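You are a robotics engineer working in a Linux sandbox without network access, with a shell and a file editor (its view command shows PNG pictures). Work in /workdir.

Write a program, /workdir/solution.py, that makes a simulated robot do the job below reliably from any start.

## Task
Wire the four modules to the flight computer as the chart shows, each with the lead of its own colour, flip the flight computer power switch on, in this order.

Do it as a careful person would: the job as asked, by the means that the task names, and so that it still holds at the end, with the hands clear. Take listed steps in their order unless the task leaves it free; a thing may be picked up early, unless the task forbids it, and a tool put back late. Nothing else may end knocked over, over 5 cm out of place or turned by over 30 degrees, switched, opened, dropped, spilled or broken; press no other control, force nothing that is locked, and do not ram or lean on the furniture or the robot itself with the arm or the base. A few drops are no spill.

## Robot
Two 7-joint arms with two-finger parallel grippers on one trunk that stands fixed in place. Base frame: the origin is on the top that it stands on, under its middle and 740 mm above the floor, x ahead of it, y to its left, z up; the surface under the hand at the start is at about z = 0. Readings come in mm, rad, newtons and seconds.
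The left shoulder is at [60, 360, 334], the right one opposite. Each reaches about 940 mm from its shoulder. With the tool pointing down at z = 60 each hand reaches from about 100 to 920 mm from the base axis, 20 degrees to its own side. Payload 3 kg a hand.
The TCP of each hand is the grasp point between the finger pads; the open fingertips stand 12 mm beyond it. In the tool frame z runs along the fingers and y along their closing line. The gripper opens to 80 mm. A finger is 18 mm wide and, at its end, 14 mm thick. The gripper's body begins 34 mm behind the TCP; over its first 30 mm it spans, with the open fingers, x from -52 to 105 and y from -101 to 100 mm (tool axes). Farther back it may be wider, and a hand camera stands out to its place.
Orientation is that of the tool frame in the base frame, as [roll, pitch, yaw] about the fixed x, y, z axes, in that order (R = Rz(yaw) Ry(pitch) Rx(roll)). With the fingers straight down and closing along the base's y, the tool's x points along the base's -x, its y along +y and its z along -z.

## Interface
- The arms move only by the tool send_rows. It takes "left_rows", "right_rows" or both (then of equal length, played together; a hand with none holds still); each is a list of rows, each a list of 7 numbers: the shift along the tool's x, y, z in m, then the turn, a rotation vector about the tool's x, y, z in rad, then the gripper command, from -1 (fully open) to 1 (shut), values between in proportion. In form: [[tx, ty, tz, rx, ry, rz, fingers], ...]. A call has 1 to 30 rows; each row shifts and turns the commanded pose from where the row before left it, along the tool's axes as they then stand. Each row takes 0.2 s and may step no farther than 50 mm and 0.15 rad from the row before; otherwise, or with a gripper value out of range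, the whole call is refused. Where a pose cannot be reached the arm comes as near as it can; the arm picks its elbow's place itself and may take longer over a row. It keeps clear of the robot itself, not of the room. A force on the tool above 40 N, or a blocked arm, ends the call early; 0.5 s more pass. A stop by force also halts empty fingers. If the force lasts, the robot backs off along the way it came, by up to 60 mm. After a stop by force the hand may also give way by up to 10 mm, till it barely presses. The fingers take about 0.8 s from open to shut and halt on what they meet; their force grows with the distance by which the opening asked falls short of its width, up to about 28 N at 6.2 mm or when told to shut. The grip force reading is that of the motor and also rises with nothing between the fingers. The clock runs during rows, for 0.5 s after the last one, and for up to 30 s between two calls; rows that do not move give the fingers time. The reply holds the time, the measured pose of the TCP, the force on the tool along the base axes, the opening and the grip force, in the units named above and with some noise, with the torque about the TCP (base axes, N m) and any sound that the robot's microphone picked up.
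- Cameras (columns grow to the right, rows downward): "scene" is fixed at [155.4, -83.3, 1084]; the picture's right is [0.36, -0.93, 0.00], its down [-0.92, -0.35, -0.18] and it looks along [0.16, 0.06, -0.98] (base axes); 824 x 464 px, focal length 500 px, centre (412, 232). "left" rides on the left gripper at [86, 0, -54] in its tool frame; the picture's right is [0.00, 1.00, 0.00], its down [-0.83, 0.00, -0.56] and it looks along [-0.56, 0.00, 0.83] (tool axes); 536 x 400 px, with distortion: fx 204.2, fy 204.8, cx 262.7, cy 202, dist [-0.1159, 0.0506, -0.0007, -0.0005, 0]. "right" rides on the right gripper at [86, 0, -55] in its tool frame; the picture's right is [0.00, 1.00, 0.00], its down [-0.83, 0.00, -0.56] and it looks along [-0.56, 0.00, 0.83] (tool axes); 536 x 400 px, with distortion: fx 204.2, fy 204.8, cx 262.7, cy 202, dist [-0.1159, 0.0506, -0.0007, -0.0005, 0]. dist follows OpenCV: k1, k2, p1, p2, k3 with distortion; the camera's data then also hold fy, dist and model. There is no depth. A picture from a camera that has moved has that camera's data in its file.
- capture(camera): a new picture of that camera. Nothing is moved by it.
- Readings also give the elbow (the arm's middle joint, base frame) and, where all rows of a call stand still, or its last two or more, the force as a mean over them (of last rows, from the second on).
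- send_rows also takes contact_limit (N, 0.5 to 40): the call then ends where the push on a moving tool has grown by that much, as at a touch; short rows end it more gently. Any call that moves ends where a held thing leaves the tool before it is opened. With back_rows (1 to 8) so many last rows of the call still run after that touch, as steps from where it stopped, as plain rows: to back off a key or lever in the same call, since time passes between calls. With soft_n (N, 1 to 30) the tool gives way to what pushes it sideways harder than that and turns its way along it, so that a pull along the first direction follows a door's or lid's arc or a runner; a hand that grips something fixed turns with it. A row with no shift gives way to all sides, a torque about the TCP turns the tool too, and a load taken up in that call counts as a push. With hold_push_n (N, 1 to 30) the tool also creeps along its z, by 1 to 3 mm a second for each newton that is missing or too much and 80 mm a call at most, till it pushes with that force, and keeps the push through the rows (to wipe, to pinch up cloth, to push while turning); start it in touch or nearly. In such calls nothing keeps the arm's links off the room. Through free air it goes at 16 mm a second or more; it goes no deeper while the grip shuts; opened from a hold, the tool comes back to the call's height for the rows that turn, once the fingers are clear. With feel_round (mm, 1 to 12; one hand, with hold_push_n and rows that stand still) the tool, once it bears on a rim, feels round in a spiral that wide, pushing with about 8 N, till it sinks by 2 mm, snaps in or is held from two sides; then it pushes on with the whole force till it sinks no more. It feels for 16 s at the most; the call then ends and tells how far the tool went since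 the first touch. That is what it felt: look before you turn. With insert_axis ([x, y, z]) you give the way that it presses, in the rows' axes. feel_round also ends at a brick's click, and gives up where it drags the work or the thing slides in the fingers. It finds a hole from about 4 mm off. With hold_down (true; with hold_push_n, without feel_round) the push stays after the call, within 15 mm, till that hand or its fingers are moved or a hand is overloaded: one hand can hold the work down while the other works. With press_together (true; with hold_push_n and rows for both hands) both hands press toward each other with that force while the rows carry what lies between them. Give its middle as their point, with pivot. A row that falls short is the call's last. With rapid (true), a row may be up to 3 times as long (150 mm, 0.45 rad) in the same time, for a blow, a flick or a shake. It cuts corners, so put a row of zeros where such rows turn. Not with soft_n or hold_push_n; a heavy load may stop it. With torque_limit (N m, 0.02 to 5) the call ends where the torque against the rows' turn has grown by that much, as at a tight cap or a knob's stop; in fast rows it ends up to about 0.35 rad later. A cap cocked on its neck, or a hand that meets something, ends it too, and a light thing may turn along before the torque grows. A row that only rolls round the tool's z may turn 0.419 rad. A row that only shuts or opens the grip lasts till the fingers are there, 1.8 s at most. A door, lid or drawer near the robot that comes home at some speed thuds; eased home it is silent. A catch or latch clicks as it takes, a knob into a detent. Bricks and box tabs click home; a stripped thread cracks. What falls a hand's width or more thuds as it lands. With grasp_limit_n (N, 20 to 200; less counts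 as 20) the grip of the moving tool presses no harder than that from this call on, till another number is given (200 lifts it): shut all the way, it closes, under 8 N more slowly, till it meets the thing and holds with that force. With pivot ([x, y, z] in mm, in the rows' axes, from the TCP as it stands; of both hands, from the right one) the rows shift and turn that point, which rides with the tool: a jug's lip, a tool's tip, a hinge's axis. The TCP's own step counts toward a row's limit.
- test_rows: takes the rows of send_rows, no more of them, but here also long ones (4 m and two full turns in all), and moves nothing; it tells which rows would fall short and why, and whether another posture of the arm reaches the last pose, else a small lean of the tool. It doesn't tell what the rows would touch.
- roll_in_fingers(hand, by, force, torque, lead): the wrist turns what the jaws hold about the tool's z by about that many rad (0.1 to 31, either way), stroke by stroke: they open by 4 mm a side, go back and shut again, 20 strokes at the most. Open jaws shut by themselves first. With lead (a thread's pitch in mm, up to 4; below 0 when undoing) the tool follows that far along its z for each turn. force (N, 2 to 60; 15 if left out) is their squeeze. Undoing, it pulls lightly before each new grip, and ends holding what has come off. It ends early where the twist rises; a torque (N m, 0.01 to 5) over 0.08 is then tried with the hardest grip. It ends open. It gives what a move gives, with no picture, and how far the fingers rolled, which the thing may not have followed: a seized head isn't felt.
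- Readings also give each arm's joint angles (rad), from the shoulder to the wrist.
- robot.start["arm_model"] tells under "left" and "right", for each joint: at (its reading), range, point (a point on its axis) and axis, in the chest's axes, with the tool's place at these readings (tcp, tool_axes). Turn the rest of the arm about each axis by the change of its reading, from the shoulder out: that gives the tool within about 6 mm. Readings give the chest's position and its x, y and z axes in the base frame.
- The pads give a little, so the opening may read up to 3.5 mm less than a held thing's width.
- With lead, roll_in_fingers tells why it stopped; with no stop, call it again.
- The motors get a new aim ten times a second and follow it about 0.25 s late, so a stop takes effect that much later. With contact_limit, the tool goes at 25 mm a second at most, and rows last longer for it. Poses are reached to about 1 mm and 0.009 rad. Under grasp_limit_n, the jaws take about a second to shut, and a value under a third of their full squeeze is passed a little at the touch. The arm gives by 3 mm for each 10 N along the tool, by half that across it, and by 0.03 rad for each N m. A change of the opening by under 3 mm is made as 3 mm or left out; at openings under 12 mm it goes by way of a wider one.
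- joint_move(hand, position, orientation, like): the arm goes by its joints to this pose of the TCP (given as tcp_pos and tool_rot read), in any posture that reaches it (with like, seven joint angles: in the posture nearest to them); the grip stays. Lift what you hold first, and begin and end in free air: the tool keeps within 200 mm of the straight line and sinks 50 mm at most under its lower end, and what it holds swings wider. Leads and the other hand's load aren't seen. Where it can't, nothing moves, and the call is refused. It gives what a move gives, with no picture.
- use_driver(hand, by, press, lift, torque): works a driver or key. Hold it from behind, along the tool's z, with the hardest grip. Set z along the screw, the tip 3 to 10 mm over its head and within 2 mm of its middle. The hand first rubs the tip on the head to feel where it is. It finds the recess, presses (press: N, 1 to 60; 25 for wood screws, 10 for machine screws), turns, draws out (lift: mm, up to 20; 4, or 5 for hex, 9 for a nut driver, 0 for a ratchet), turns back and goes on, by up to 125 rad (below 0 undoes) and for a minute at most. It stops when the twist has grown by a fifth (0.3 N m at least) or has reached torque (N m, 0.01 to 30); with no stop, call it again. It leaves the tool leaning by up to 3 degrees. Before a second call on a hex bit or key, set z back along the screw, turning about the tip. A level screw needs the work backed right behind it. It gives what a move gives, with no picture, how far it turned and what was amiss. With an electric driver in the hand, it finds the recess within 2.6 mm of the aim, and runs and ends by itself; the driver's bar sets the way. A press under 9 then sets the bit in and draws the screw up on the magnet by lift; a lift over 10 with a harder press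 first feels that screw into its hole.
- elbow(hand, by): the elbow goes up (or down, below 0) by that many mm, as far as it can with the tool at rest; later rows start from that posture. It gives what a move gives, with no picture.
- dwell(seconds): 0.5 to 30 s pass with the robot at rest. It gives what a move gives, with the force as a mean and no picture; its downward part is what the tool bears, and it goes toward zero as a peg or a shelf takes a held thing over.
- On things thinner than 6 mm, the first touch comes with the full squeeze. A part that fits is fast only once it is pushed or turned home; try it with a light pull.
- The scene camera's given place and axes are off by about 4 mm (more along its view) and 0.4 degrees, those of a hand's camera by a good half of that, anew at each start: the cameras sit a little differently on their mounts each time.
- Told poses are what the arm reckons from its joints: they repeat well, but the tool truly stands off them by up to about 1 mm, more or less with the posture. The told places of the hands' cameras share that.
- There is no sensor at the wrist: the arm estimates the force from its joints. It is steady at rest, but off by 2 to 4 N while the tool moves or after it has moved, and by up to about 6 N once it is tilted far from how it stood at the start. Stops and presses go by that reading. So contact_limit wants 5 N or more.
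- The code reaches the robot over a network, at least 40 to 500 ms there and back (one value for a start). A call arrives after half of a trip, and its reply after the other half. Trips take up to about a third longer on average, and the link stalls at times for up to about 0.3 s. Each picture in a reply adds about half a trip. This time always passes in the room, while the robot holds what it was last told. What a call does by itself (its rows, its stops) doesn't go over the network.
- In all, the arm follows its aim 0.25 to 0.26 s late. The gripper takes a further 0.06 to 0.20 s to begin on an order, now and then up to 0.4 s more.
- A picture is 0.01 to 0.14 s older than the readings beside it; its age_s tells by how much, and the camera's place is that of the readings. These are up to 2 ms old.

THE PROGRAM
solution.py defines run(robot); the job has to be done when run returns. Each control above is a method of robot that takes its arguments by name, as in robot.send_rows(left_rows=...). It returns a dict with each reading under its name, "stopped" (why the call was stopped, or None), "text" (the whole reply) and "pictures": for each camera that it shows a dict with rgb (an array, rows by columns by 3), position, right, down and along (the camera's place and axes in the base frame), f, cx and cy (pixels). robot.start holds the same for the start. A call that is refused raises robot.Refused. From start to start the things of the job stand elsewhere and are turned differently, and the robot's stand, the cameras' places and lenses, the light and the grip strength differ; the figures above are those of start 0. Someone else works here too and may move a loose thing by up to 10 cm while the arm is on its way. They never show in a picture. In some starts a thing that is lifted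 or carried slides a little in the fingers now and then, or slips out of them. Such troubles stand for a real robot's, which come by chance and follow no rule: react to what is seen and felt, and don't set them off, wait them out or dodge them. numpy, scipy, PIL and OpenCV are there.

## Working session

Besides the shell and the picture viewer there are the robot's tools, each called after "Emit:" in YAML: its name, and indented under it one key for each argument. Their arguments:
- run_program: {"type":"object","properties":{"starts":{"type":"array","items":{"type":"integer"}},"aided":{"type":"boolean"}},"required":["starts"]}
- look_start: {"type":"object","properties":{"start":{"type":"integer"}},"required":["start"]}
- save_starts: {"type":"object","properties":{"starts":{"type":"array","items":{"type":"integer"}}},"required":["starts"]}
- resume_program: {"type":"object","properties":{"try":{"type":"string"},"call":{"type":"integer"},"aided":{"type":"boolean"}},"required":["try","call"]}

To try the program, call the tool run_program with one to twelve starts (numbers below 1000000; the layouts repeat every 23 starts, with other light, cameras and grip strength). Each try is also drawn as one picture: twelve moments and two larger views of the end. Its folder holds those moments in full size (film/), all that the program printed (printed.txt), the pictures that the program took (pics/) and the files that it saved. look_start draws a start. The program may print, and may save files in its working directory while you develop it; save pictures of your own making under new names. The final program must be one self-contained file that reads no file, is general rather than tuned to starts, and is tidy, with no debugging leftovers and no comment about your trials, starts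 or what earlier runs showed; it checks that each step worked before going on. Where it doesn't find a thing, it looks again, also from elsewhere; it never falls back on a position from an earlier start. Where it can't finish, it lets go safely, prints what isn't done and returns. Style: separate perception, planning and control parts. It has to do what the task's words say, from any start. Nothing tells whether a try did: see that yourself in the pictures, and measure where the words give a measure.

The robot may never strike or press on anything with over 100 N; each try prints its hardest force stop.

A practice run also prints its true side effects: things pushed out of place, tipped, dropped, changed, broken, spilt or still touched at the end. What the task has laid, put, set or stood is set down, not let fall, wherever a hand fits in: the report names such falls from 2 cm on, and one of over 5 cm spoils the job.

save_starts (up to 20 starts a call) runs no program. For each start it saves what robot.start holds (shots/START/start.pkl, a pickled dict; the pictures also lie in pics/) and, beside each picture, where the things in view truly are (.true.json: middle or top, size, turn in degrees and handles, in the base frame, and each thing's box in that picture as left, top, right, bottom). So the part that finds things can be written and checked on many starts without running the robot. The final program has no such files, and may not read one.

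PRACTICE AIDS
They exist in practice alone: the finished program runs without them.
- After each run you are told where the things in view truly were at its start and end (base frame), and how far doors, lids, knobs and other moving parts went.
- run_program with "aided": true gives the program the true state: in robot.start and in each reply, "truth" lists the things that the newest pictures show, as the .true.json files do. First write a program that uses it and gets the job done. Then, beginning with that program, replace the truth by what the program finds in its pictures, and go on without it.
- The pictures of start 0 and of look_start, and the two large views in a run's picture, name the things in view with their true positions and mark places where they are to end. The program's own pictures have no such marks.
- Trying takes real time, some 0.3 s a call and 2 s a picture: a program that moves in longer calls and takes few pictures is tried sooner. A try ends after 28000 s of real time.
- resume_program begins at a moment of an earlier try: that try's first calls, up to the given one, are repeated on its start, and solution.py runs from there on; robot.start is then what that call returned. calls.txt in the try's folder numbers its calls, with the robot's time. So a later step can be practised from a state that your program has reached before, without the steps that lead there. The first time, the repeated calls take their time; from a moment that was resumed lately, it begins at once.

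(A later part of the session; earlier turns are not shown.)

Emit:
run_program:
  starts: [4601,4603,4605,4609,4610,4611,4614,4616,4618,4620,4622]

```text
start 4601: the program ran to its end; ended at 920 s after 519 calls; force stops 0; side effects: none; picture: runs/040_start4601/film.png
truly, at the start (base frame, mm): data lead middle [245.0, 133.0, 3.0]; plug middle [368.0, 196.0, 7.0], turned -90.0 degrees; plug middle [368.0, 72.0, 7.0], turned -91.0 degrees; data lead middle [406.0, -272.0, 3.0]; plug middle [545.0, -287.0, 7.0], turned -124.0 degrees; plug middle [475.0, -389.0, 7.0], turned -124.0 degrees; data lead middle [319.0, 381.0, 3.0]; plug middle [457.0, 383.0, 7.0], turned -116.0 degrees; plug middle [402.0, 271.0, 7.0], turned -116.0 degrees; data lead middle [275.0, -4.0, 3.0]; plug middle [414.0, 14.0, 7.0], turned -111.0 degrees; plug middle [369.0, -101.0, 7.0], turned -111.0 degrees; flight computer power switch middle [497.0, -70.0, 72.0], turned to -0.0 degrees (shut 0.0, open 50.0); brushless motor middle [764.0, 262.0, 178.0], turned 70.0 degrees; wiring chart middle [624.0, 0.0, 171.0], turned -90.0 degrees; sanding stick middle [845.0, 105.0, 167.0], turned 3.0 degrees
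truly, at the end (base frame, mm): data lead middle [362.0, 130.0, 9.0]; plug middle [440.0, 310.0, 24.0], turned -90.0 degrees; plug middle [440.0, -48.0, 24.0], turned -90.0 degrees; data lead middle [319.0, 127.0, 10.0]; plug middle [440.0, 190.0, 24.0], turned -90.0 degrees; plug middle [440.0, 80.0, 24.0], turned -90.0 degrees; data lead middle [318.0, -136.0, 10.0]; plug middle [440.0, -80.0, 25.0], turned -90.0 degrees; plug middle [440.0, -190.0, 24.0], turned -90.0 degrees; data lead middle [348.0, -147.0, 10.0]; plug middle [440.0, 16.0, 24.0], turned -89.0 degrees; plug middle [440.0, -310.0, 24.0], turned -91.0 degrees; flight computer power switch middle [513.0, -70.0, 72.0], turned to 50.0 degrees (shut 0.0, open 50.0)
truly, parts that move: flight computer power switch turns from 0 (shut) to 50 (open) degrees: -0 at the start, -0 to 50 on the way, 50 at the end
Looking again, as the plug does not lie free where it was seen.
Done: all is wired and the power is on.

start 4603: the program ran to its end; ended at 1110 s after 563 calls; force stops 0; side effects: none; picture: runs/040_start4603/film.png
truly, at the start (base frame, mm): data lead middle [172.0, -97.0, 3.0]; plug middle [249.0, 17.0, 7.0], turned -60.0 degrees; plug middle [310.0, -91.0, 7.0], turned -60.0 degrees; data lead middle [342.0, -347.0, 3.0]; plug middle [445.0, -256.0, 7.0], turned -75.0 degrees; plug middle [477.0, -376.0, 7.0], turned -75.0 degrees; data lead middle [282.0, 328.0, 3.0]; plug middle [418.0, 304.0, 7.0], turned -127.0 degrees; plug middle [344.0, 205.0, 7.0], turned -127.0 degrees; data lead middle [301.0, -26.0, 4.0]; plug middle [430.0, -6.0, 7.0], turned -113.0 degrees; plug middle [381.0, -120.0, 7.0], turned -113.0 degrees; flight computer power switch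 middle [497.0, -70.0, 72.0], turned to -0.0 degrees (shut 0.0, open 50.0); brushless motor middle [764.0, 262.0, 178.0], turned 70.0 degrees; wiring chart middle [624.0, 0.0, 171.0], turned -90.0 degrees; servo middle [880.0, 260.0, 179.0], turned 10.0 degrees
truly, at the end (base frame, mm): data lead middle [363.0, 130.0, 9.0]; plug middle [440.0, 310.0, 24.0], turned -90.0 degrees; plug middle [440.0, -48.0, 24.0], turned -90.0 degrees; data lead middle [319.0, 124.0, 9.0]; plug middle [440.0, 190.0, 24.0], turned -90.0 degrees; plug middle [440.0, 80.0, 24.0], turned -90.0 degrees; data lead middle [318.0, -138.0, 11.0]; plug middle [440.0, -80.0, 25.0], turned -90.0 degrees; plug middle [440.0, -190.0, 24.0], turned -90.0 degrees; data lead middle [355.0, -148.0, 9.0]; plug middle [440.0, 16.0, 24.0], turned -90.0 degrees; plug middle [440.0, -310.0, 24.0], turned -90.0 degrees; flight computer power switch middle [513.0, -70.0, 72.0], turned to 49.9 degrees (shut 0.0, open 50.0)
truly, parts that move: flight computer power switch turns from 0 (shut) to 50 (open) degrees: -0 at the start, -0 to 49.9 on the way, 49.9 at the end
Done: all is wired and the power is on.

start 4605: the program ran to its end; ended at 865 s after 538 calls; force stops 0; side effects: none; picture: runs/040_start4605/film.png
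truly, at the start (base frame, mm): data lead middle [207.0, 36.0, 4.0]; plug middle [343.0, 58.0, 7.0], turned -107.0 degrees; plug middle [306.0, -60.0, 7.0], turned -108.0 degrees; data lead middle [361.0, -348.0, 3.0]; plug middle [466.0, -258.0, 7.0], turned -76.0 degrees; plug middle [496.0, -379.0, 7.0], turned -76.0 degrees; data lead middle [267.0, 206.0, 3.0]; plug middle [376.0, 291.0, 7.0], turned -79.0 degrees; plug middle [400.0, 169.0, 7.0], turned -79.0 degrees; data lead middle [206.0, -71.0, 3.0]; plug middle [329.0, -10.0, 7.0], turned -90.0 degrees; plug middle [328.0, -134.0, 7.0], turned -90.0 degrees; flight computer power switch middle [497.0, -70.0, 72.0], turned to -0.0 degrees (shut 0.0, open 50.0); brushless motor middle [764.0, 262.0, 178.0], turned 70.0 degrees; brushless motor middle [756.0, 182.0, 178.0], turned 110.0 degrees; wiring chart middle [624.0, 0.0, 171.0], turned -90.0 degrees
truly, at the end (base frame, mm): data lead middle [363.0, 130.0, 9.0]; plug middle [441.0, 310.0, 24.0], turned -90.0 degrees; plug middle [440.0, -48.0, 24.0], turned -90.0 degrees; data lead middle [318.0, 132.0, 10.0]; plug middle [440.0, 190.0, 24.0], turned -90.0 degrees; plug middle [440.0, 80.0, 24.0], turned -90.0 degrees; data lead middle [318.0, -136.0, 11.0]; plug middle [440.0, -80.0, 25.0], turned -90.0 degrees; plug middle [440.0, -190.0, 24.0], turned -90.0 degrees; data lead middle [349.0, -145.0, 10.0]; plug middle [440.0, 16.0, 24.0], turned -90.0 degrees; plug middle [441.0, -310.0, 24.0], turned -90.0 degrees; flight computer power switch middle [513.0, -70.0, 72.0], turned to 49.9 degrees (shut 0.0, open 50.0)
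truly, parts that move: flight computer power switch turns from 0 (shut) to 50 (open) degrees: -0 at the start, -0 to 49.9 on the way, 49.9 at the end
Done: all is wired and the power is on.

start 4609: the program ran to its end; ended at 900 s after 528 calls; force stops 0; side effects: none; picture: runs/040_start4609/film.png
truly, at the start (base frame, mm): data lead middle [196.0, 164.0, 3.0]; plug middle [316.0, 230.0, 7.0], turned -88.0 degrees; plug middle [321.0, 106.0, 7.0], turned -88.0 degrees; data lead middle [157.0, -178.0, 3.0]; plug middle [279.0, -115.0, 7.0], turned -89.0 degrees; plug middle [281.0, -239.0, 7.0], turned -89.0 degrees; data lead middle [299.0, 380.0, 3.0]; plug middle [422.0, 440.0, 7.0], turned -91.0 degrees; plug middle [421.0, 316.0, 7.0], turned -91.0 degrees; data lead middle [243.0, -52.0, 3.0]; plug middle [340.0, 36.0, 7.0], turned -70.0 degrees; plug middle [383.0, -81.0, 7.0], turned -70.0 degrees; flight computer power switch middle [497.0, 30.0, 72.0], turned to -0.0 degrees (shut 0.0, open 50.0); brushless motor middle [764.0, 362.0, 178.0], turned 70.0 degrees; wiring chart middle [624.0, 100.0, 171.0], turned -90.0 degrees; brushless motor middle [756.0, 282.0, 178.0], turned 110.0 degrees
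truly, at the end (base frame, mm): data lead middle [363.0, 231.0, 9.0]; plug middle [440.0, 410.0, 24.0], turned -90.0 degrees; plug middle [440.0, 52.0, 24.0], turned -90.0 degrees; data lead middle [319.0, 232.0, 9.0]; plug middle [441.0, 290.0, 24.0], turned -90.0 degrees; plug middle [440.0, 180.0, 24.0], turned -90.0 degrees; data lead middle [318.0, -37.0, 11.0]; plug middle [440.0, 20.0, 25.0], turned -90.0 degrees; plug middle [440.0, -90.0, 24.0], turned -90.0 degrees; data lead middle [349.0, -44.0, 10.0]; plug middle [440.0, 116.0, 24.0], turned -90.0 degrees; plug middle [440.0, -210.0, 24.0], turned -90.0 degrees; flight computer power switch middle [513.0, 30.0, 72.0], turned to 49.9 degrees (shut 0.0, open 50.0)
truly, parts that move: flight computer power switch turns from 0 (shut) to 50 (open) degrees: -0 at the start, -0 to 49.9 on the way, 49.9 at the end
Done: all is wired and the power is on.

start 4610: the program ran to its end; ended at 753 s after 453 calls; force stops 0; side effects: none; picture: runs/040_start4610/film.png
truly, at the start (base frame, mm): data lead middle [223.0, 73.0, 3.0]; plug middle [326.0, 165.0, 7.0], turned -75.0 degrees; plug middle [358.0, 45.0, 7.0], turned -75.0 degrees; data lead middle [259.0, -380.0, 3.0]; plug middle [352.0, -278.0, 7.0], turned -69.0 degrees; plug middle [396.0, -394.0, 7.0], turned -69.0 degrees; data lead middle [301.0, 145.0, 4.0]; plug middle [395.0, 245.0, 7.0], turned -70.0 degrees; plug middle [437.0, 128.0, 7.0], turned -70.0 degrees; data lead middle [295.0, -201.0, 3.0]; plug middle [412.0, -130.0, 7.0], turned -85.0 degrees; plug middle [422.0, -254.0, 7.0], turned -85.0 degrees; flight computer power switch middle [497.0, -70.0, 72.0], turned to -0.0 degrees (shut 0.0,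 open 50.0); brushless motor middle [764.0, 262.0, 178.0], turned 70.0 degrees; brushless motor middle [756.0, 182.0, 178.0], turned 110.0 degrees; wiring chart middle [624.0, 0.0, 171.0], turned -90.0 degrees
truly, at the end (base frame, mm): data lead middle [362.0, 130.0, 9.0]; plug middle [440.0, 310.0, 24.0], turned -90.0 degrees; plug middle [440.0, -48.0, 24.0], turned -90.0 degrees; data lead middle [318.0, 130.0, 10.0]; plug middle [440.0, 190.0, 24.0], turned -90.0 degrees; plug middle [440.0, 80.0, 24.0], turned -90.0 degrees; data lead middle [318.0, -139.0, 11.0]; plug middle [440.0, -80.0, 25.0], turned -90.0 degrees; plug middle [440.0, -190.0, 24.0], turned -90.0 degrees; data lead middle [349.0, -145.0, 9.0]; plug middle [440.0, 16.0, 24.0], turned -90.0 degrees; plug middle [440.0, -310.0, 24.0], turned -90.0 degrees; flight computer power switch middle [513.0, -70.0, 72.0], turned to 49.9 degrees (shut 0.0, open 50.0)
truly, parts that move: flight computer power switch turns from 0 (shut) to 50 (open) degrees: -0 at the start, -0 to 49.9 on the way, 49.9 at the end; propeller balancer test button slides from 0 (shut) to 3 (open) mm: -0 at the start, -0 to -0 on the way, -0 at the end
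Done: all is wired and the power is on.

start 4611: the program ran to its end; ended at 1493 s after 748 calls; force stops 0; side effects: none; picture: runs/040_start4611/film.png
truly, at the start (base frame, mm): data lead middle [151.0, -27.0, 3.0]; plug middle [265.0, 45.0, 8.0], turned -89.0 degrees; plug middle [280.0, -72.0, 7.0], turned -80.0 degrees; data lead middle [330.0, -274.0, 3.0]; plug middle [465.0, -251.0, 7.0], turned -108.0 degrees; plug middle [428.0, -370.0, 7.0], turned -108.0 degrees; data lead middle [168.0, 109.0, 4.0]; plug middle [235.0, 230.0, 7.0], turned -56.0 degrees; plug middle [304.0, 127.0, 7.0], turned -58.0 degrees; data lead middle [244.0, -94.0, 4.0]; plug middle [362.0, -26.0, 7.0], turned -86.0 degrees; plug middle [370.0, -150.0, 7.0], turned -86.0 degrees; flight computer power switch middle [497.0, -70.0, 72.0], turned to -0.0 degrees (shut 0.0, open 50.0); propeller middle [880.0, -210.0, 168.0], turned -2.0 degrees; wiring chart middle [624.0, 0.0, 171.0], turned -90.0 degrees; brushless motor middle [756.0, 182.0, 178.0], turned 110.0 degrees
truly, at the end (base frame, mm): data lead middle [363.0, 133.0, 9.0]; plug middle [440.0, 310.0, 24.0], turned -90.0 degrees; plug middle [440.0, -48.0, 24.0], turned -90.0 degrees; data lead middle [318.0, 131.0, 9.0]; plug middle [440.0, 190.0, 24.0], turned -90.0 degrees; plug middle [440.0, 80.0, 24.0], turned -90.0 degrees; data lead middle [322.0, -131.0, 10.0]; plug middle [440.0, -80.0, 23.0], turned -90.0 degrees; plug middle [440.0, -190.0, 24.0], turned -90.0 degrees; data lead middle [348.0, -147.0, 9.0]; plug middle [440.0, 16.0, 24.0], turned -90.0 degrees; plug middle [440.0, -310.0, 24.0], turned -90.0 degrees; flight computer power switch middle [513.0, -70.0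, 72.0], turned to 49.9 degrees (shut 0.0, open 50.0)
truly, parts that move: flight computer power switch turns from 0 (shut) to 50 (open) degrees: -0 at the start, -0 to 49.9 on the way, 49.9 at the end; propeller balancer test button slides from 0 (shut) to 3 (open) mm: -0 at the start, -0 to -0 on the way, -0 at the end
Looking again, as the plug does not lie free where it was seen.
Looking again, as the left arm was stopped on its way.
Looking again, as the plug does not lie free where it was seen.
Looking again, as the plug does not lie free where it was seen.
Done: all is wired and the power is on.

start 4614: the program ran to its end; ended at 993 s after 482 calls; force stops 0; side effects: none; picture: runs/040_start4614/film.png
truly, at the start (base frame, mm): data lead middle [275.0, 117.0, 4.0]; plug middle [384.0, 193.0, 7.0], turned -84.0 degrees; plug middle [410.0, 72.0, 7.0], turned -84.0 degrees; data lead middle [285.0, -207.0, 4.0]; plug middle [420.0, -235.0, 7.0], turned -125.0 degrees; plug middle [342.0, -332.0, 7.0], turned -130.0 degrees; data lead middle [250.0, 246.0, 4.0]; plug middle [338.0, 359.0, 7.0], turned -63.0 degrees; plug middle [379.0, 244.0, 7.0], turned -59.0 degrees; data lead middle [270.0, -154.0, 3.0]; plug middle [347.0, -39.0, 7.0], turned -62.0 degrees; plug middle [407.0, -149.0, 7.0], turned -61.0 degrees; flight computer power switch middle [497.0, -70.0, 72.0], turned to -0.0 degrees (shut 0.0, open 50.0); brushless motor middle [764.0, 262.0, 178.0], turned 70.0 degrees; brushless motor middle [756.0, 182.0, 178.0], turned 110.0 degrees; red servo horn middle [880.0, 189.0, 202.0], turned to 32.0 degrees (shut -60.0, open 60.0)
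truly, at the end (base frame, mm): data lead middle [363.0, 131.0, 9.0]; plug middle [440.0, 310.0, 24.0], turned -90.0 degrees; plug middle [440.0, -48.0, 24.0], turned -90.0 degrees; data lead middle [318.0, 130.0, 10.0]; plug middle [440.0, 190.0, 24.0], turned -90.0 degrees; plug middle [440.0, 80.0, 24.0], turned -90.0 degrees; data lead middle [318.0, -135.0, 9.0]; plug middle [439.0, -80.0, 23.0], turned -89.0 degrees; plug middle [440.0, -190.0, 24.0], turned -90.0 degrees; data lead middle [349.0, -145.0, 10.0]; plug middle [440.0, 16.0, 24.0], turned -90.0 degrees; plug middle [440.0, -310.0, 24.0], turned -90.0 degrees; flight computer power switch middle [513.0, -70.0, 72.0], turned to 49.9 degrees (shut 0.0, open 50.0)
truly, parts that move: flight computer power switch turns from 0 (shut) to 50 (open) degrees: -0 at the start, -0 to 49.9 on the way, 49.9 at the end; red servo horn turns from -60 (shut) to 60 (open) degrees: 32 at the start, 32 to 32 on the way, 32 at the end
Done: all is wired and the power is on.

start 4616: the program ran to its end; ended at 1054 s after 651 calls; force stops 0; side effects: none; picture: runs/040_start4616/film.png
truly, at the start (base frame, mm): data lead middle [210.0, 87.0, 3.0]; plug middle [319.0, 177.0, 7.0], turned -75.0 degrees; plug middle [340.0, 55.0, 7.0], turned -75.0 degrees; data lead middle [256.0, -326.0, 3.0]; plug middle [331.0, -210.0, 7.0], turned -60.0 degrees; plug middle [394.0, -318.0, 7.0], turned -60.0 degrees; data lead middle [315.0, 248.0, 6.0]; plug middle [458.0, 256.0, 7.0], turned -121.0 degrees; plug middle [394.0, 149.0, 7.0], turned -121.0 degrees; data lead middle [211.0, -10.0, 5.0]; plug middle [335.0, -26.0, 7.0], turned -132.0 degrees; plug middle [286.0, -136.0, 7.0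], turned -125.0 degrees; flight computer power switch middle [497.0, -70.0, 72.0], turned to -0.0 degrees (shut 0.0, open 50.0); brushless motor middle [764.0, 262.0, 178.0], turned 70.0 degrees; wiring chart middle [624.0, 0.0, 171.0], turned -90.0 degrees; propeller middle [880.0, -210.0, 168.0], turned -2.0 degrees
truly, at the end (base frame, mm): data lead middle [362.0, 131.0, 10.0]; plug middle [440.0, 310.0, 24.0], turned -90.0 degrees; plug middle [440.0, -48.0, 25.0], turned -91.0 degrees; data lead middle [318.0, 131.0, 10.0]; plug middle [441.0, 190.0, 24.0], turned -90.0 degrees; plug middle [441.0, 80.0, 24.0], turned -90.0 degrees; data lead middle [321.0, -150.0, 15.0]; plug middle [440.0, -80.0, 25.0], turned -91.0 degrees; plug middle [440.0, -190.0, 24.0], turned -90.0 degrees; data lead middle [348.0, -146.0, 10.0]; plug middle [440.0, 16.0, 24.0], turned -89.0 degrees; plug middle [440.0, -310.0, 24.0], turned -90.0 degrees; flight computer power switch middle [513.0, -70.0, 72.0], turned to 49.9 degrees (shut 0.0, open 50.0)
truly, parts that move: flight computer power switch turns from 0 (shut) to 50 (open) degrees: -0 at the start, -0 to 49.9 on the way, 49.9 at the end
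Looking again, as the plug does not lie free where it was seen.
Looking again, as the plug does not lie free where it was seen.
Done: all is wired and the power is on.

start 4618: the program ran to its end; ended at 812 s after 469 calls; force stops 0; side effects: none; picture: runs/040_start4618/film.png
truly, at the start (base frame, mm): data lead middle [196.0, 67.0, 3.0]; plug middle [319.0, 129.0, 7.0], turned -90.0 degrees; plug middle [319.0, 5.0, 7.0], turned -90.0 degrees; data lead middle [267.0, -326.0, 3.0]; plug middle [383.0, -252.0, 7.0], turned -84.0 degrees; plug middle [395.0, -375.0, 7.0], turned -84.0 degrees; data lead middle [283.0, 317.0, 3.0]; plug middle [407.0, 376.0, 7.0], turned -91.0 degrees; plug middle [404.0, 252.0, 7.0], turned -91.0 degrees; data lead middle [270.0, -88.0, 3.0]; plug middle [400.0, -42.0, 7.0], turned -97.0 degrees; plug middle [384.0, -165.0, 7.0], turned -97.0 degrees; flight computer power switch middle [497.0, -70.0, 72.0], turned to -0.0 degrees (shut 0.0, open 50.0); wiring chart middle [624.0, 0.0, 171.0], turned -90.0 degrees; brushless motor middle [764.0, 262.0, 178.0], turned 70.0 degrees; propeller middle [880.0, -210.0, 168.0], turned -2.0 degrees
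truly, at the end (base frame, mm): data lead middle [362.0, 131.0, 9.0]; plug middle [440.0, 310.0, 24.0], turned -90.0 degrees; plug middle [440.0, -48.0, 24.0], turned -91.0 degrees; data lead middle [318.0, 133.0, 9.0]; plug middle [440.0, 190.0, 24.0], turned -90.0 degrees; plug middle [440.0, 80.0, 24.0], turned -90.0 degrees; data lead middle [318.0, -136.0, 11.0]; plug middle [440.0, -80.0, 25.0], turned -90.0 degrees; plug middle [440.0, -190.0, 24.0], turned -90.0 degrees; data lead middle [349.0, -147.0, 10.0]; plug middle [440.0, 16.0, 24.0], turned -90.0 degrees; plug middle [440.0, -310.0, 24.0], turned -90.0 degrees; flight computer power switch middle [513.0, -70.0, 72.0], turned to 50.0 degrees (shut 0.0, open 50.0)
truly, parts that move: flight computer power switch turns from 0 (shut) to 50 (open) degrees: -0 at the start, -0 to 50 on the way, 50 at the end
Done: all is wired and the power is on.

start 4620: the program ran to its end; ended at 966 s after 512 calls; force stops 0; side effects: none; picture: runs/040_start4620/film.png
truly, at the start (base frame, mm): data lead middle [157.0, 7.0, 3.0]; plug middle [259.0, 100.0, 7.0], turned -75.0 degrees; plug middle [292.0, -20.0, 7.0], turned -75.0 degrees; data lead middle [291.0, -170.0, 3.0]; plug middle [428.0, -181.0, 7.0], turned -121.0 degrees; plug middle [364.0, -287.0, 7.0], turned -121.0 degrees; data lead middle [272.0, 437.0, 3.0]; plug middle [409.0, 422.0, 7.0], turned -123.0 degrees; plug middle [342.0, 318.0, 7.0], turned -123.0 degrees; data lead middle [298.0, -74.0, 5.0]; plug middle [386.0, 28.0, 7.0], turned -68.0 degrees; plug middle [433.0, -87.0, 7.0], turned -68.0 degrees; flight computer power switch middle [497.0, -20.0, 72.0], turned to -0.0 degrees (shut 0.0,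 open 50.0); wiring chart middle [624.0, 50.0, 171.0], turned -90.0 degrees; brushless motor middle [764.0, 312.0, 178.0], turned 70.0 degrees; propeller middle [880.0, -160.0, 168.0], turned -2.0 degrees
truly, at the end (base frame, mm): data lead middle [362.0, 181.0, 9.0]; plug middle [440.0, 360.0, 24.0], turned -90.0 degrees; plug middle [440.0, 2.0, 24.0], turned -90.0 degrees; data lead middle [318.0, 188.0, 9.0]; plug middle [440.0, 240.0, 24.0], turned -90.0 degrees; plug middle [440.0, 130.0, 24.0], turned -90.0 degrees; data lead middle [318.0, -85.0, 11.0]; plug middle [440.0, -30.0, 25.0], turned -90.0 degrees; plug middle [441.0, -140.0, 24.0], turned -90.0 degrees; data lead middle [350.0, -97.0, 10.0]; plug middle [441.0, 66.0, 24.0], turned -90.0 degrees; plug middle [440.0, -260.0, 24.0], turned -91.0 degrees; flight computer power switch middle [513.0, -20.0, 72.0], turned to 49.9 degrees (shut 0.0, open 50.0)
truly, parts that move: flight computer power switch turns from 0 (shut) to 50 (open) degrees: -0 at the start, -0 to 49.9 on the way, 49.9 at the end
Looking again, as the plug does not lie free where it was seen.
Done: all is wired and the power is on.

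start 4622: the program ran to its end; ended at 1012 s after 541 calls; force stops 0; side effects: none; picture: runs/040_start4622/film.png
truly, at the start (base frame, mm): data lead middle [244.0, 119.0, 3.0]; plug middle [382.0, 126.0, 7.0], turned -114.0 degrees; plug middle [332.0, 13.0, 7.0], turned -114.0 degrees; data lead middle [153.0, -181.0, 3.0]; plug middle [275.0, -118.0, 7.0], turned -90.0 degrees; plug middle [276.0, -242.0, 7.0], turned -90.0 degrees; data lead middle [356.0, 250.0, 3.0]; plug middle [461.0, 339.0, 7.0], turned -76.0 degrees; plug middle [490.0, 219.0, 7.0], turned -76.0 degrees; data lead middle [230.0, 23.0, 4.0]; plug middle [359.0, 70.0, 7.0], turned -96.0 degrees; plug middle [345.0, -53.0, 7.0], turned -96.0 degrees; flight computer power switch middle [497.0, 30.0, 72.0], turned to -0.0 degrees (shut 0.0, open 50.0); wiring chart middle [624.0, 100.0, 171.0], turned -90.0 degrees; brushless motor middle [764.0, 362.0, 178.0], turned 70.0 degrees; brushless motor middle [756.0, 282.0, 178.0], turned 110.0 degrees
truly, at the end (base frame, mm): data lead middle [363.0, 231.0, 9.0]; plug middle [440.0, 410.0, 24.0], turned -90.0 degrees; plug middle [440.0, 52.0, 25.0], turned -91.0 degrees; data lead middle [319.0, 227.0, 9.0]; plug middle [440.0, 290.0, 24.0], turned -90.0 degrees; plug middle [440.0, 180.0, 24.0], turned -90.0 degrees; data lead middle [318.0, -37.0, 11.0]; plug middle [440.0, 20.0, 25.0], turned -90.0 degrees; plug middle [440.0, -90.0, 24.0], turned -90.0 degrees; data lead middle [348.0, -48.0, 10.0]; plug middle [440.0, 116.0, 24.0], turned -89.0 degrees; plug middle [440.0, -210.0, 24.0], turned -90.0 degrees; flight computer power switch middle [513.0, 30.0, 72.0], turned to 49.9 degrees (shut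 0.0, open 50.0)
truly, parts that move: flight computer power switch turns from 0 (shut) to 50 (open) degrees: -0 at the start, -0 to 49.9 on the way, 49.9 at the end
Looking again, as the plug does not lie free where it was seen.
Done: all is wired and the power is on.
```

```bash
cd /workdir && d=runs/040_start4611; cat $d/printed.txt; awk '{print $4}' $d/calls.txt | sort | uniq -c; awk 'NF>4' $d/calls.txt | head; ls $d/pics | head -4; ls $d/pics | wc -l; python3 - <<'E'
import re
rows=[l.split() for l in open('/workdir/runs/040_start4611/calls.txt')]
s=''
for r in rows:
    k={'send_rows':'s','capture':'C','test_rows':'\n%s@%s t'%(r[0],r[1]),'joint_move':'J'}.get(r[3],'?')
    s+=k
print(s)
E
md5sum solution.py $d/solution.py
```

```text
Looking again, as the plug does not lie free where it was seen.
Looking again, as the left arm was stopped on its way.
Looking again, as the plug does not lie free where it was seen.
Looking again, as the plug does not lie free where it was seen.
Done: all is wired and the power is on.
    238 capture
      8 joint_move
    476 send_rows
     26 test_rows
000_left.json
000_left.png
000_right.json
000_right.png
482
sssCCssCsCsCsCsCsCsCsCssCsCsCsCsCsCsCssCCsCCs
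46@84.5 tsCsCsssssssssssssCCsCCs
70@140.6 tsCssJsCCsCCs
83@168.6 tsCsCsssssssssssssssCCsCCs
109@219.3 tsCsCssssssssssssCCsCCsCCsCCs
138@279.5 tsCsCssssssssssJsCCsCCsCCsCCs
167@339.6 tsCssssssssssssCCsCCsCCsCCs
194@395.0 tsCssssssssssssssCCsCCsCCsCCs
223@450.0 tsCsCsssssssssssJsCCsCCsCCsCCs
253@508.3 tssCsCsssssCCsCCsCCsCCs
276@550.3 tsCsCsssssssCssssssssssCCsCCsCCsCCs
311@622.1 tsCsCssssssCssssssssssCCsCCsCCsCCs
345@685.4 tsCsCsssssCssssssssssCCsCCsCCsCCs
378@746.8 tsCsCssssssssssssssCCsCCsCCsCCs
409@810.6 tsCsCsssssssCssssssssssCCsCCsCCsCCs
444@880.7 tsCsCssssssCssssssssJsCCsCCsCCsCCs
478@957.6 tsCsCssssssCssssssssssCCsCCsCCsCCs
512@1026.7 tsCsssssssssssssJsCCsCCsCCsCCs
542@1082.8 t
543@1083.2 tssCsssssssssssssCCsCCs
566@1129.2 tssCsCsssssssssssCCsCCs
589@1178.5 tssCsCssssCsssssssssCCsCCs
615@1239.5 tssCsssCCsCCsJ
629@1266.3 tsCsssssssssssssssCCsCCs
653@1312.6 tssCsssCCsCCs
666@1336.8 tssCsssssssssssJsCCsCCs
689@1380.9 tsCsCsssssCsssssssssJsCCssCsCsCsCssCsCsCsCssCsCsCsssssCsCsCs
71fbbe40803d61cca4f684ddf88e72cf  solution.py
71fbbe40803d61cca4f684ddf88e72cf  runs/040_start4611/solution.py
```

View /workdir/runs/040_start4611/film.png

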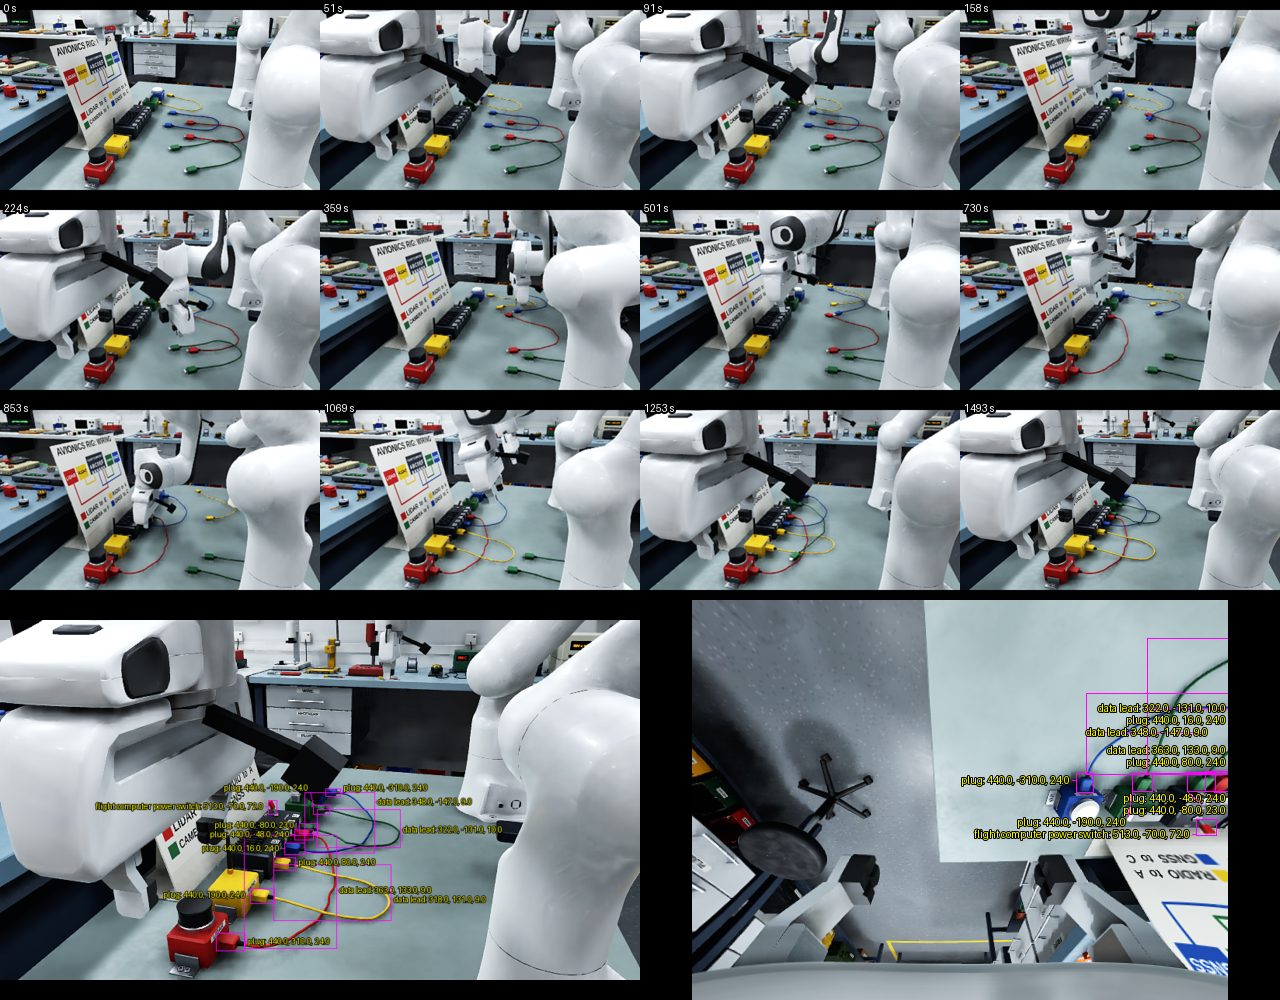

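```bash
cd /workdir && sed -n 253,265p runs/040_start4611/calls.txt; cat > solution.py <<'E'
def run(robot):
    print(robot.start['stopped'])
    print('\n'.join(l for l in robot.start['text'].splitlines() if not l.startswith(('right_', 'chest'))))
E
```

```text
253 508.3 s test_rows
254 513.3 s send_rows
255 514.4 s send_rows
256 514.8 s capture
257 517.1 s send_rows
258 517.5 s capture
259 519.5 s send_rows
260 521.7 s send_rows
261 524.2 s send_rows
262 528.3 s send_rows
263 531.0 s send_rows
264 531.6 s capture
265 532.2 s capture
```

Emit:
resume_program:
  try: "040_start4611"
  call: 260

```text
start 4611: the program ran to its end; ended at 522 s after 0 calls; force stops 0; side effects: rig blue plug gnss is still touched; picture: runs/041_start4611/film.png
truly, at the start (base frame, mm): data lead middle [151.0, -27.0, 3.0]; plug middle [265.0, 45.0, 8.0], turned -89.0 degrees; plug middle [280.0, -72.0, 7.0], turned -80.0 degrees; data lead middle [330.0, -274.0, 3.0]; plug middle [465.0, -251.0, 7.0], turned -108.0 degrees; plug middle [428.0, -370.0, 7.0], turned -108.0 degrees; data lead middle [168.0, 109.0, 4.0]; plug middle [235.0, 230.0, 7.0], turned -56.0 degrees; plug middle [304.0, 127.0, 7.0], turned -58.0 degrees; data lead middle [244.0, -94.0, 4.0]; plug middle [362.0, -26.0, 7.0], turned -86.0 degrees; plug middle [370.0, -150.0, 7.0], turned -86.0 degrees; flight computer power switch middle [497.0, -70.0, 72.0], turned to -0.0 degrees (shut 0.0, open 50.0); propeller middle [880.0, -210.0, 168.0], turned -2.0 degrees; wiring chart middle [624.0, 0.0, 171.0], turned -90.0 degrees; brushless motor middle [756.0, 182.0, 178.0], turned 110.0 degrees
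truly, at the end (base frame, mm): data lead middle [161.0, -17.0, 3.0]; plug middle [243.0, 127.0, 7.0], turned -66.0 degrees; plug middle [296.0, -143.0, 7.0], turned -116.0 degrees; data lead middle [216.0, -427.0, 4.0]; plug middle [292.0, -275.0, 7.0], turned -58.0 degrees; plug middle [349.0, -561.0, 7.0], turned -120.0 degrees; data lead middle [89.0, 192.0, 3.0]; plug middle [232.0, 230.0, 7.0], turned -83.0 degrees; plug middle [190.0, 150.0, 7.0], turned -85.0 degrees; data lead middle [205.0, -354.0, 3.0]; plug middle [259.0, -176.0, 7.0], turned -41.0 degrees; plug middle [336.0, -499.0, 7.0], turned -126.0 degrees; flight computer power switch middle [497.0, -70.0, 72.0], turned to -0.0 degrees (shut 0.0, open 50.0); wiring chart middle [624.0, 0.0, 171.0], turned -90.0 degrees
truly, parts that move: flight computer power switch turns from 0 (shut) to 50 (open) degrees: -0 at the start, -0 to -0 on the way, -0 at the end; propeller balancer test button slides from 0 (shut) to 3 (open) mm: -0 at the start, -0 to -0 on the way, -0 at the end
stopped in row 6 (left hand): the force on the tool changed by as much as was asked; the commanded pose now lies on the row's line, as far along as the tool got
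time_s: 521.7
left_tcp_pos: [287.6, -137.9, 22.8]
left_tool_rot: [-3.14, 0.141, 2.676]
left_ft_force: [0.9, -1.0, 1.4]
left_wrist_torque: [0.33, 0.09, 0.02]
left_grip_width: 31.3
left_gripper_force: 0.1
left_joint angles: [0.949, 0.574, 0.141, 2.225, -0.6, 0.274, 1.171]
left_elbow: [190.0, 157.9, 555.1]
left joints allow a turn about the tool's z of: [5.236, -2.094]
stopped in row 6 (left hand): the force on the tool changed by as much as was asked; the commanded pose now lies on the row's line, as far along as the tool got
```

```bash
cd /workdir && cp dev/final_v10.py solution.py && md5sum solution.py runs/040_start4611/solution.py && python3 -c "import solution; print(solution.run)"
```

```text
71fbbe40803d61cca4f684ddf88e72cf  solution.py
71fbbe40803d61cca4f684ddf88e72cf  runs/040_start4611/solution.py
<function run at 0x7fab4cc17ce0>
```

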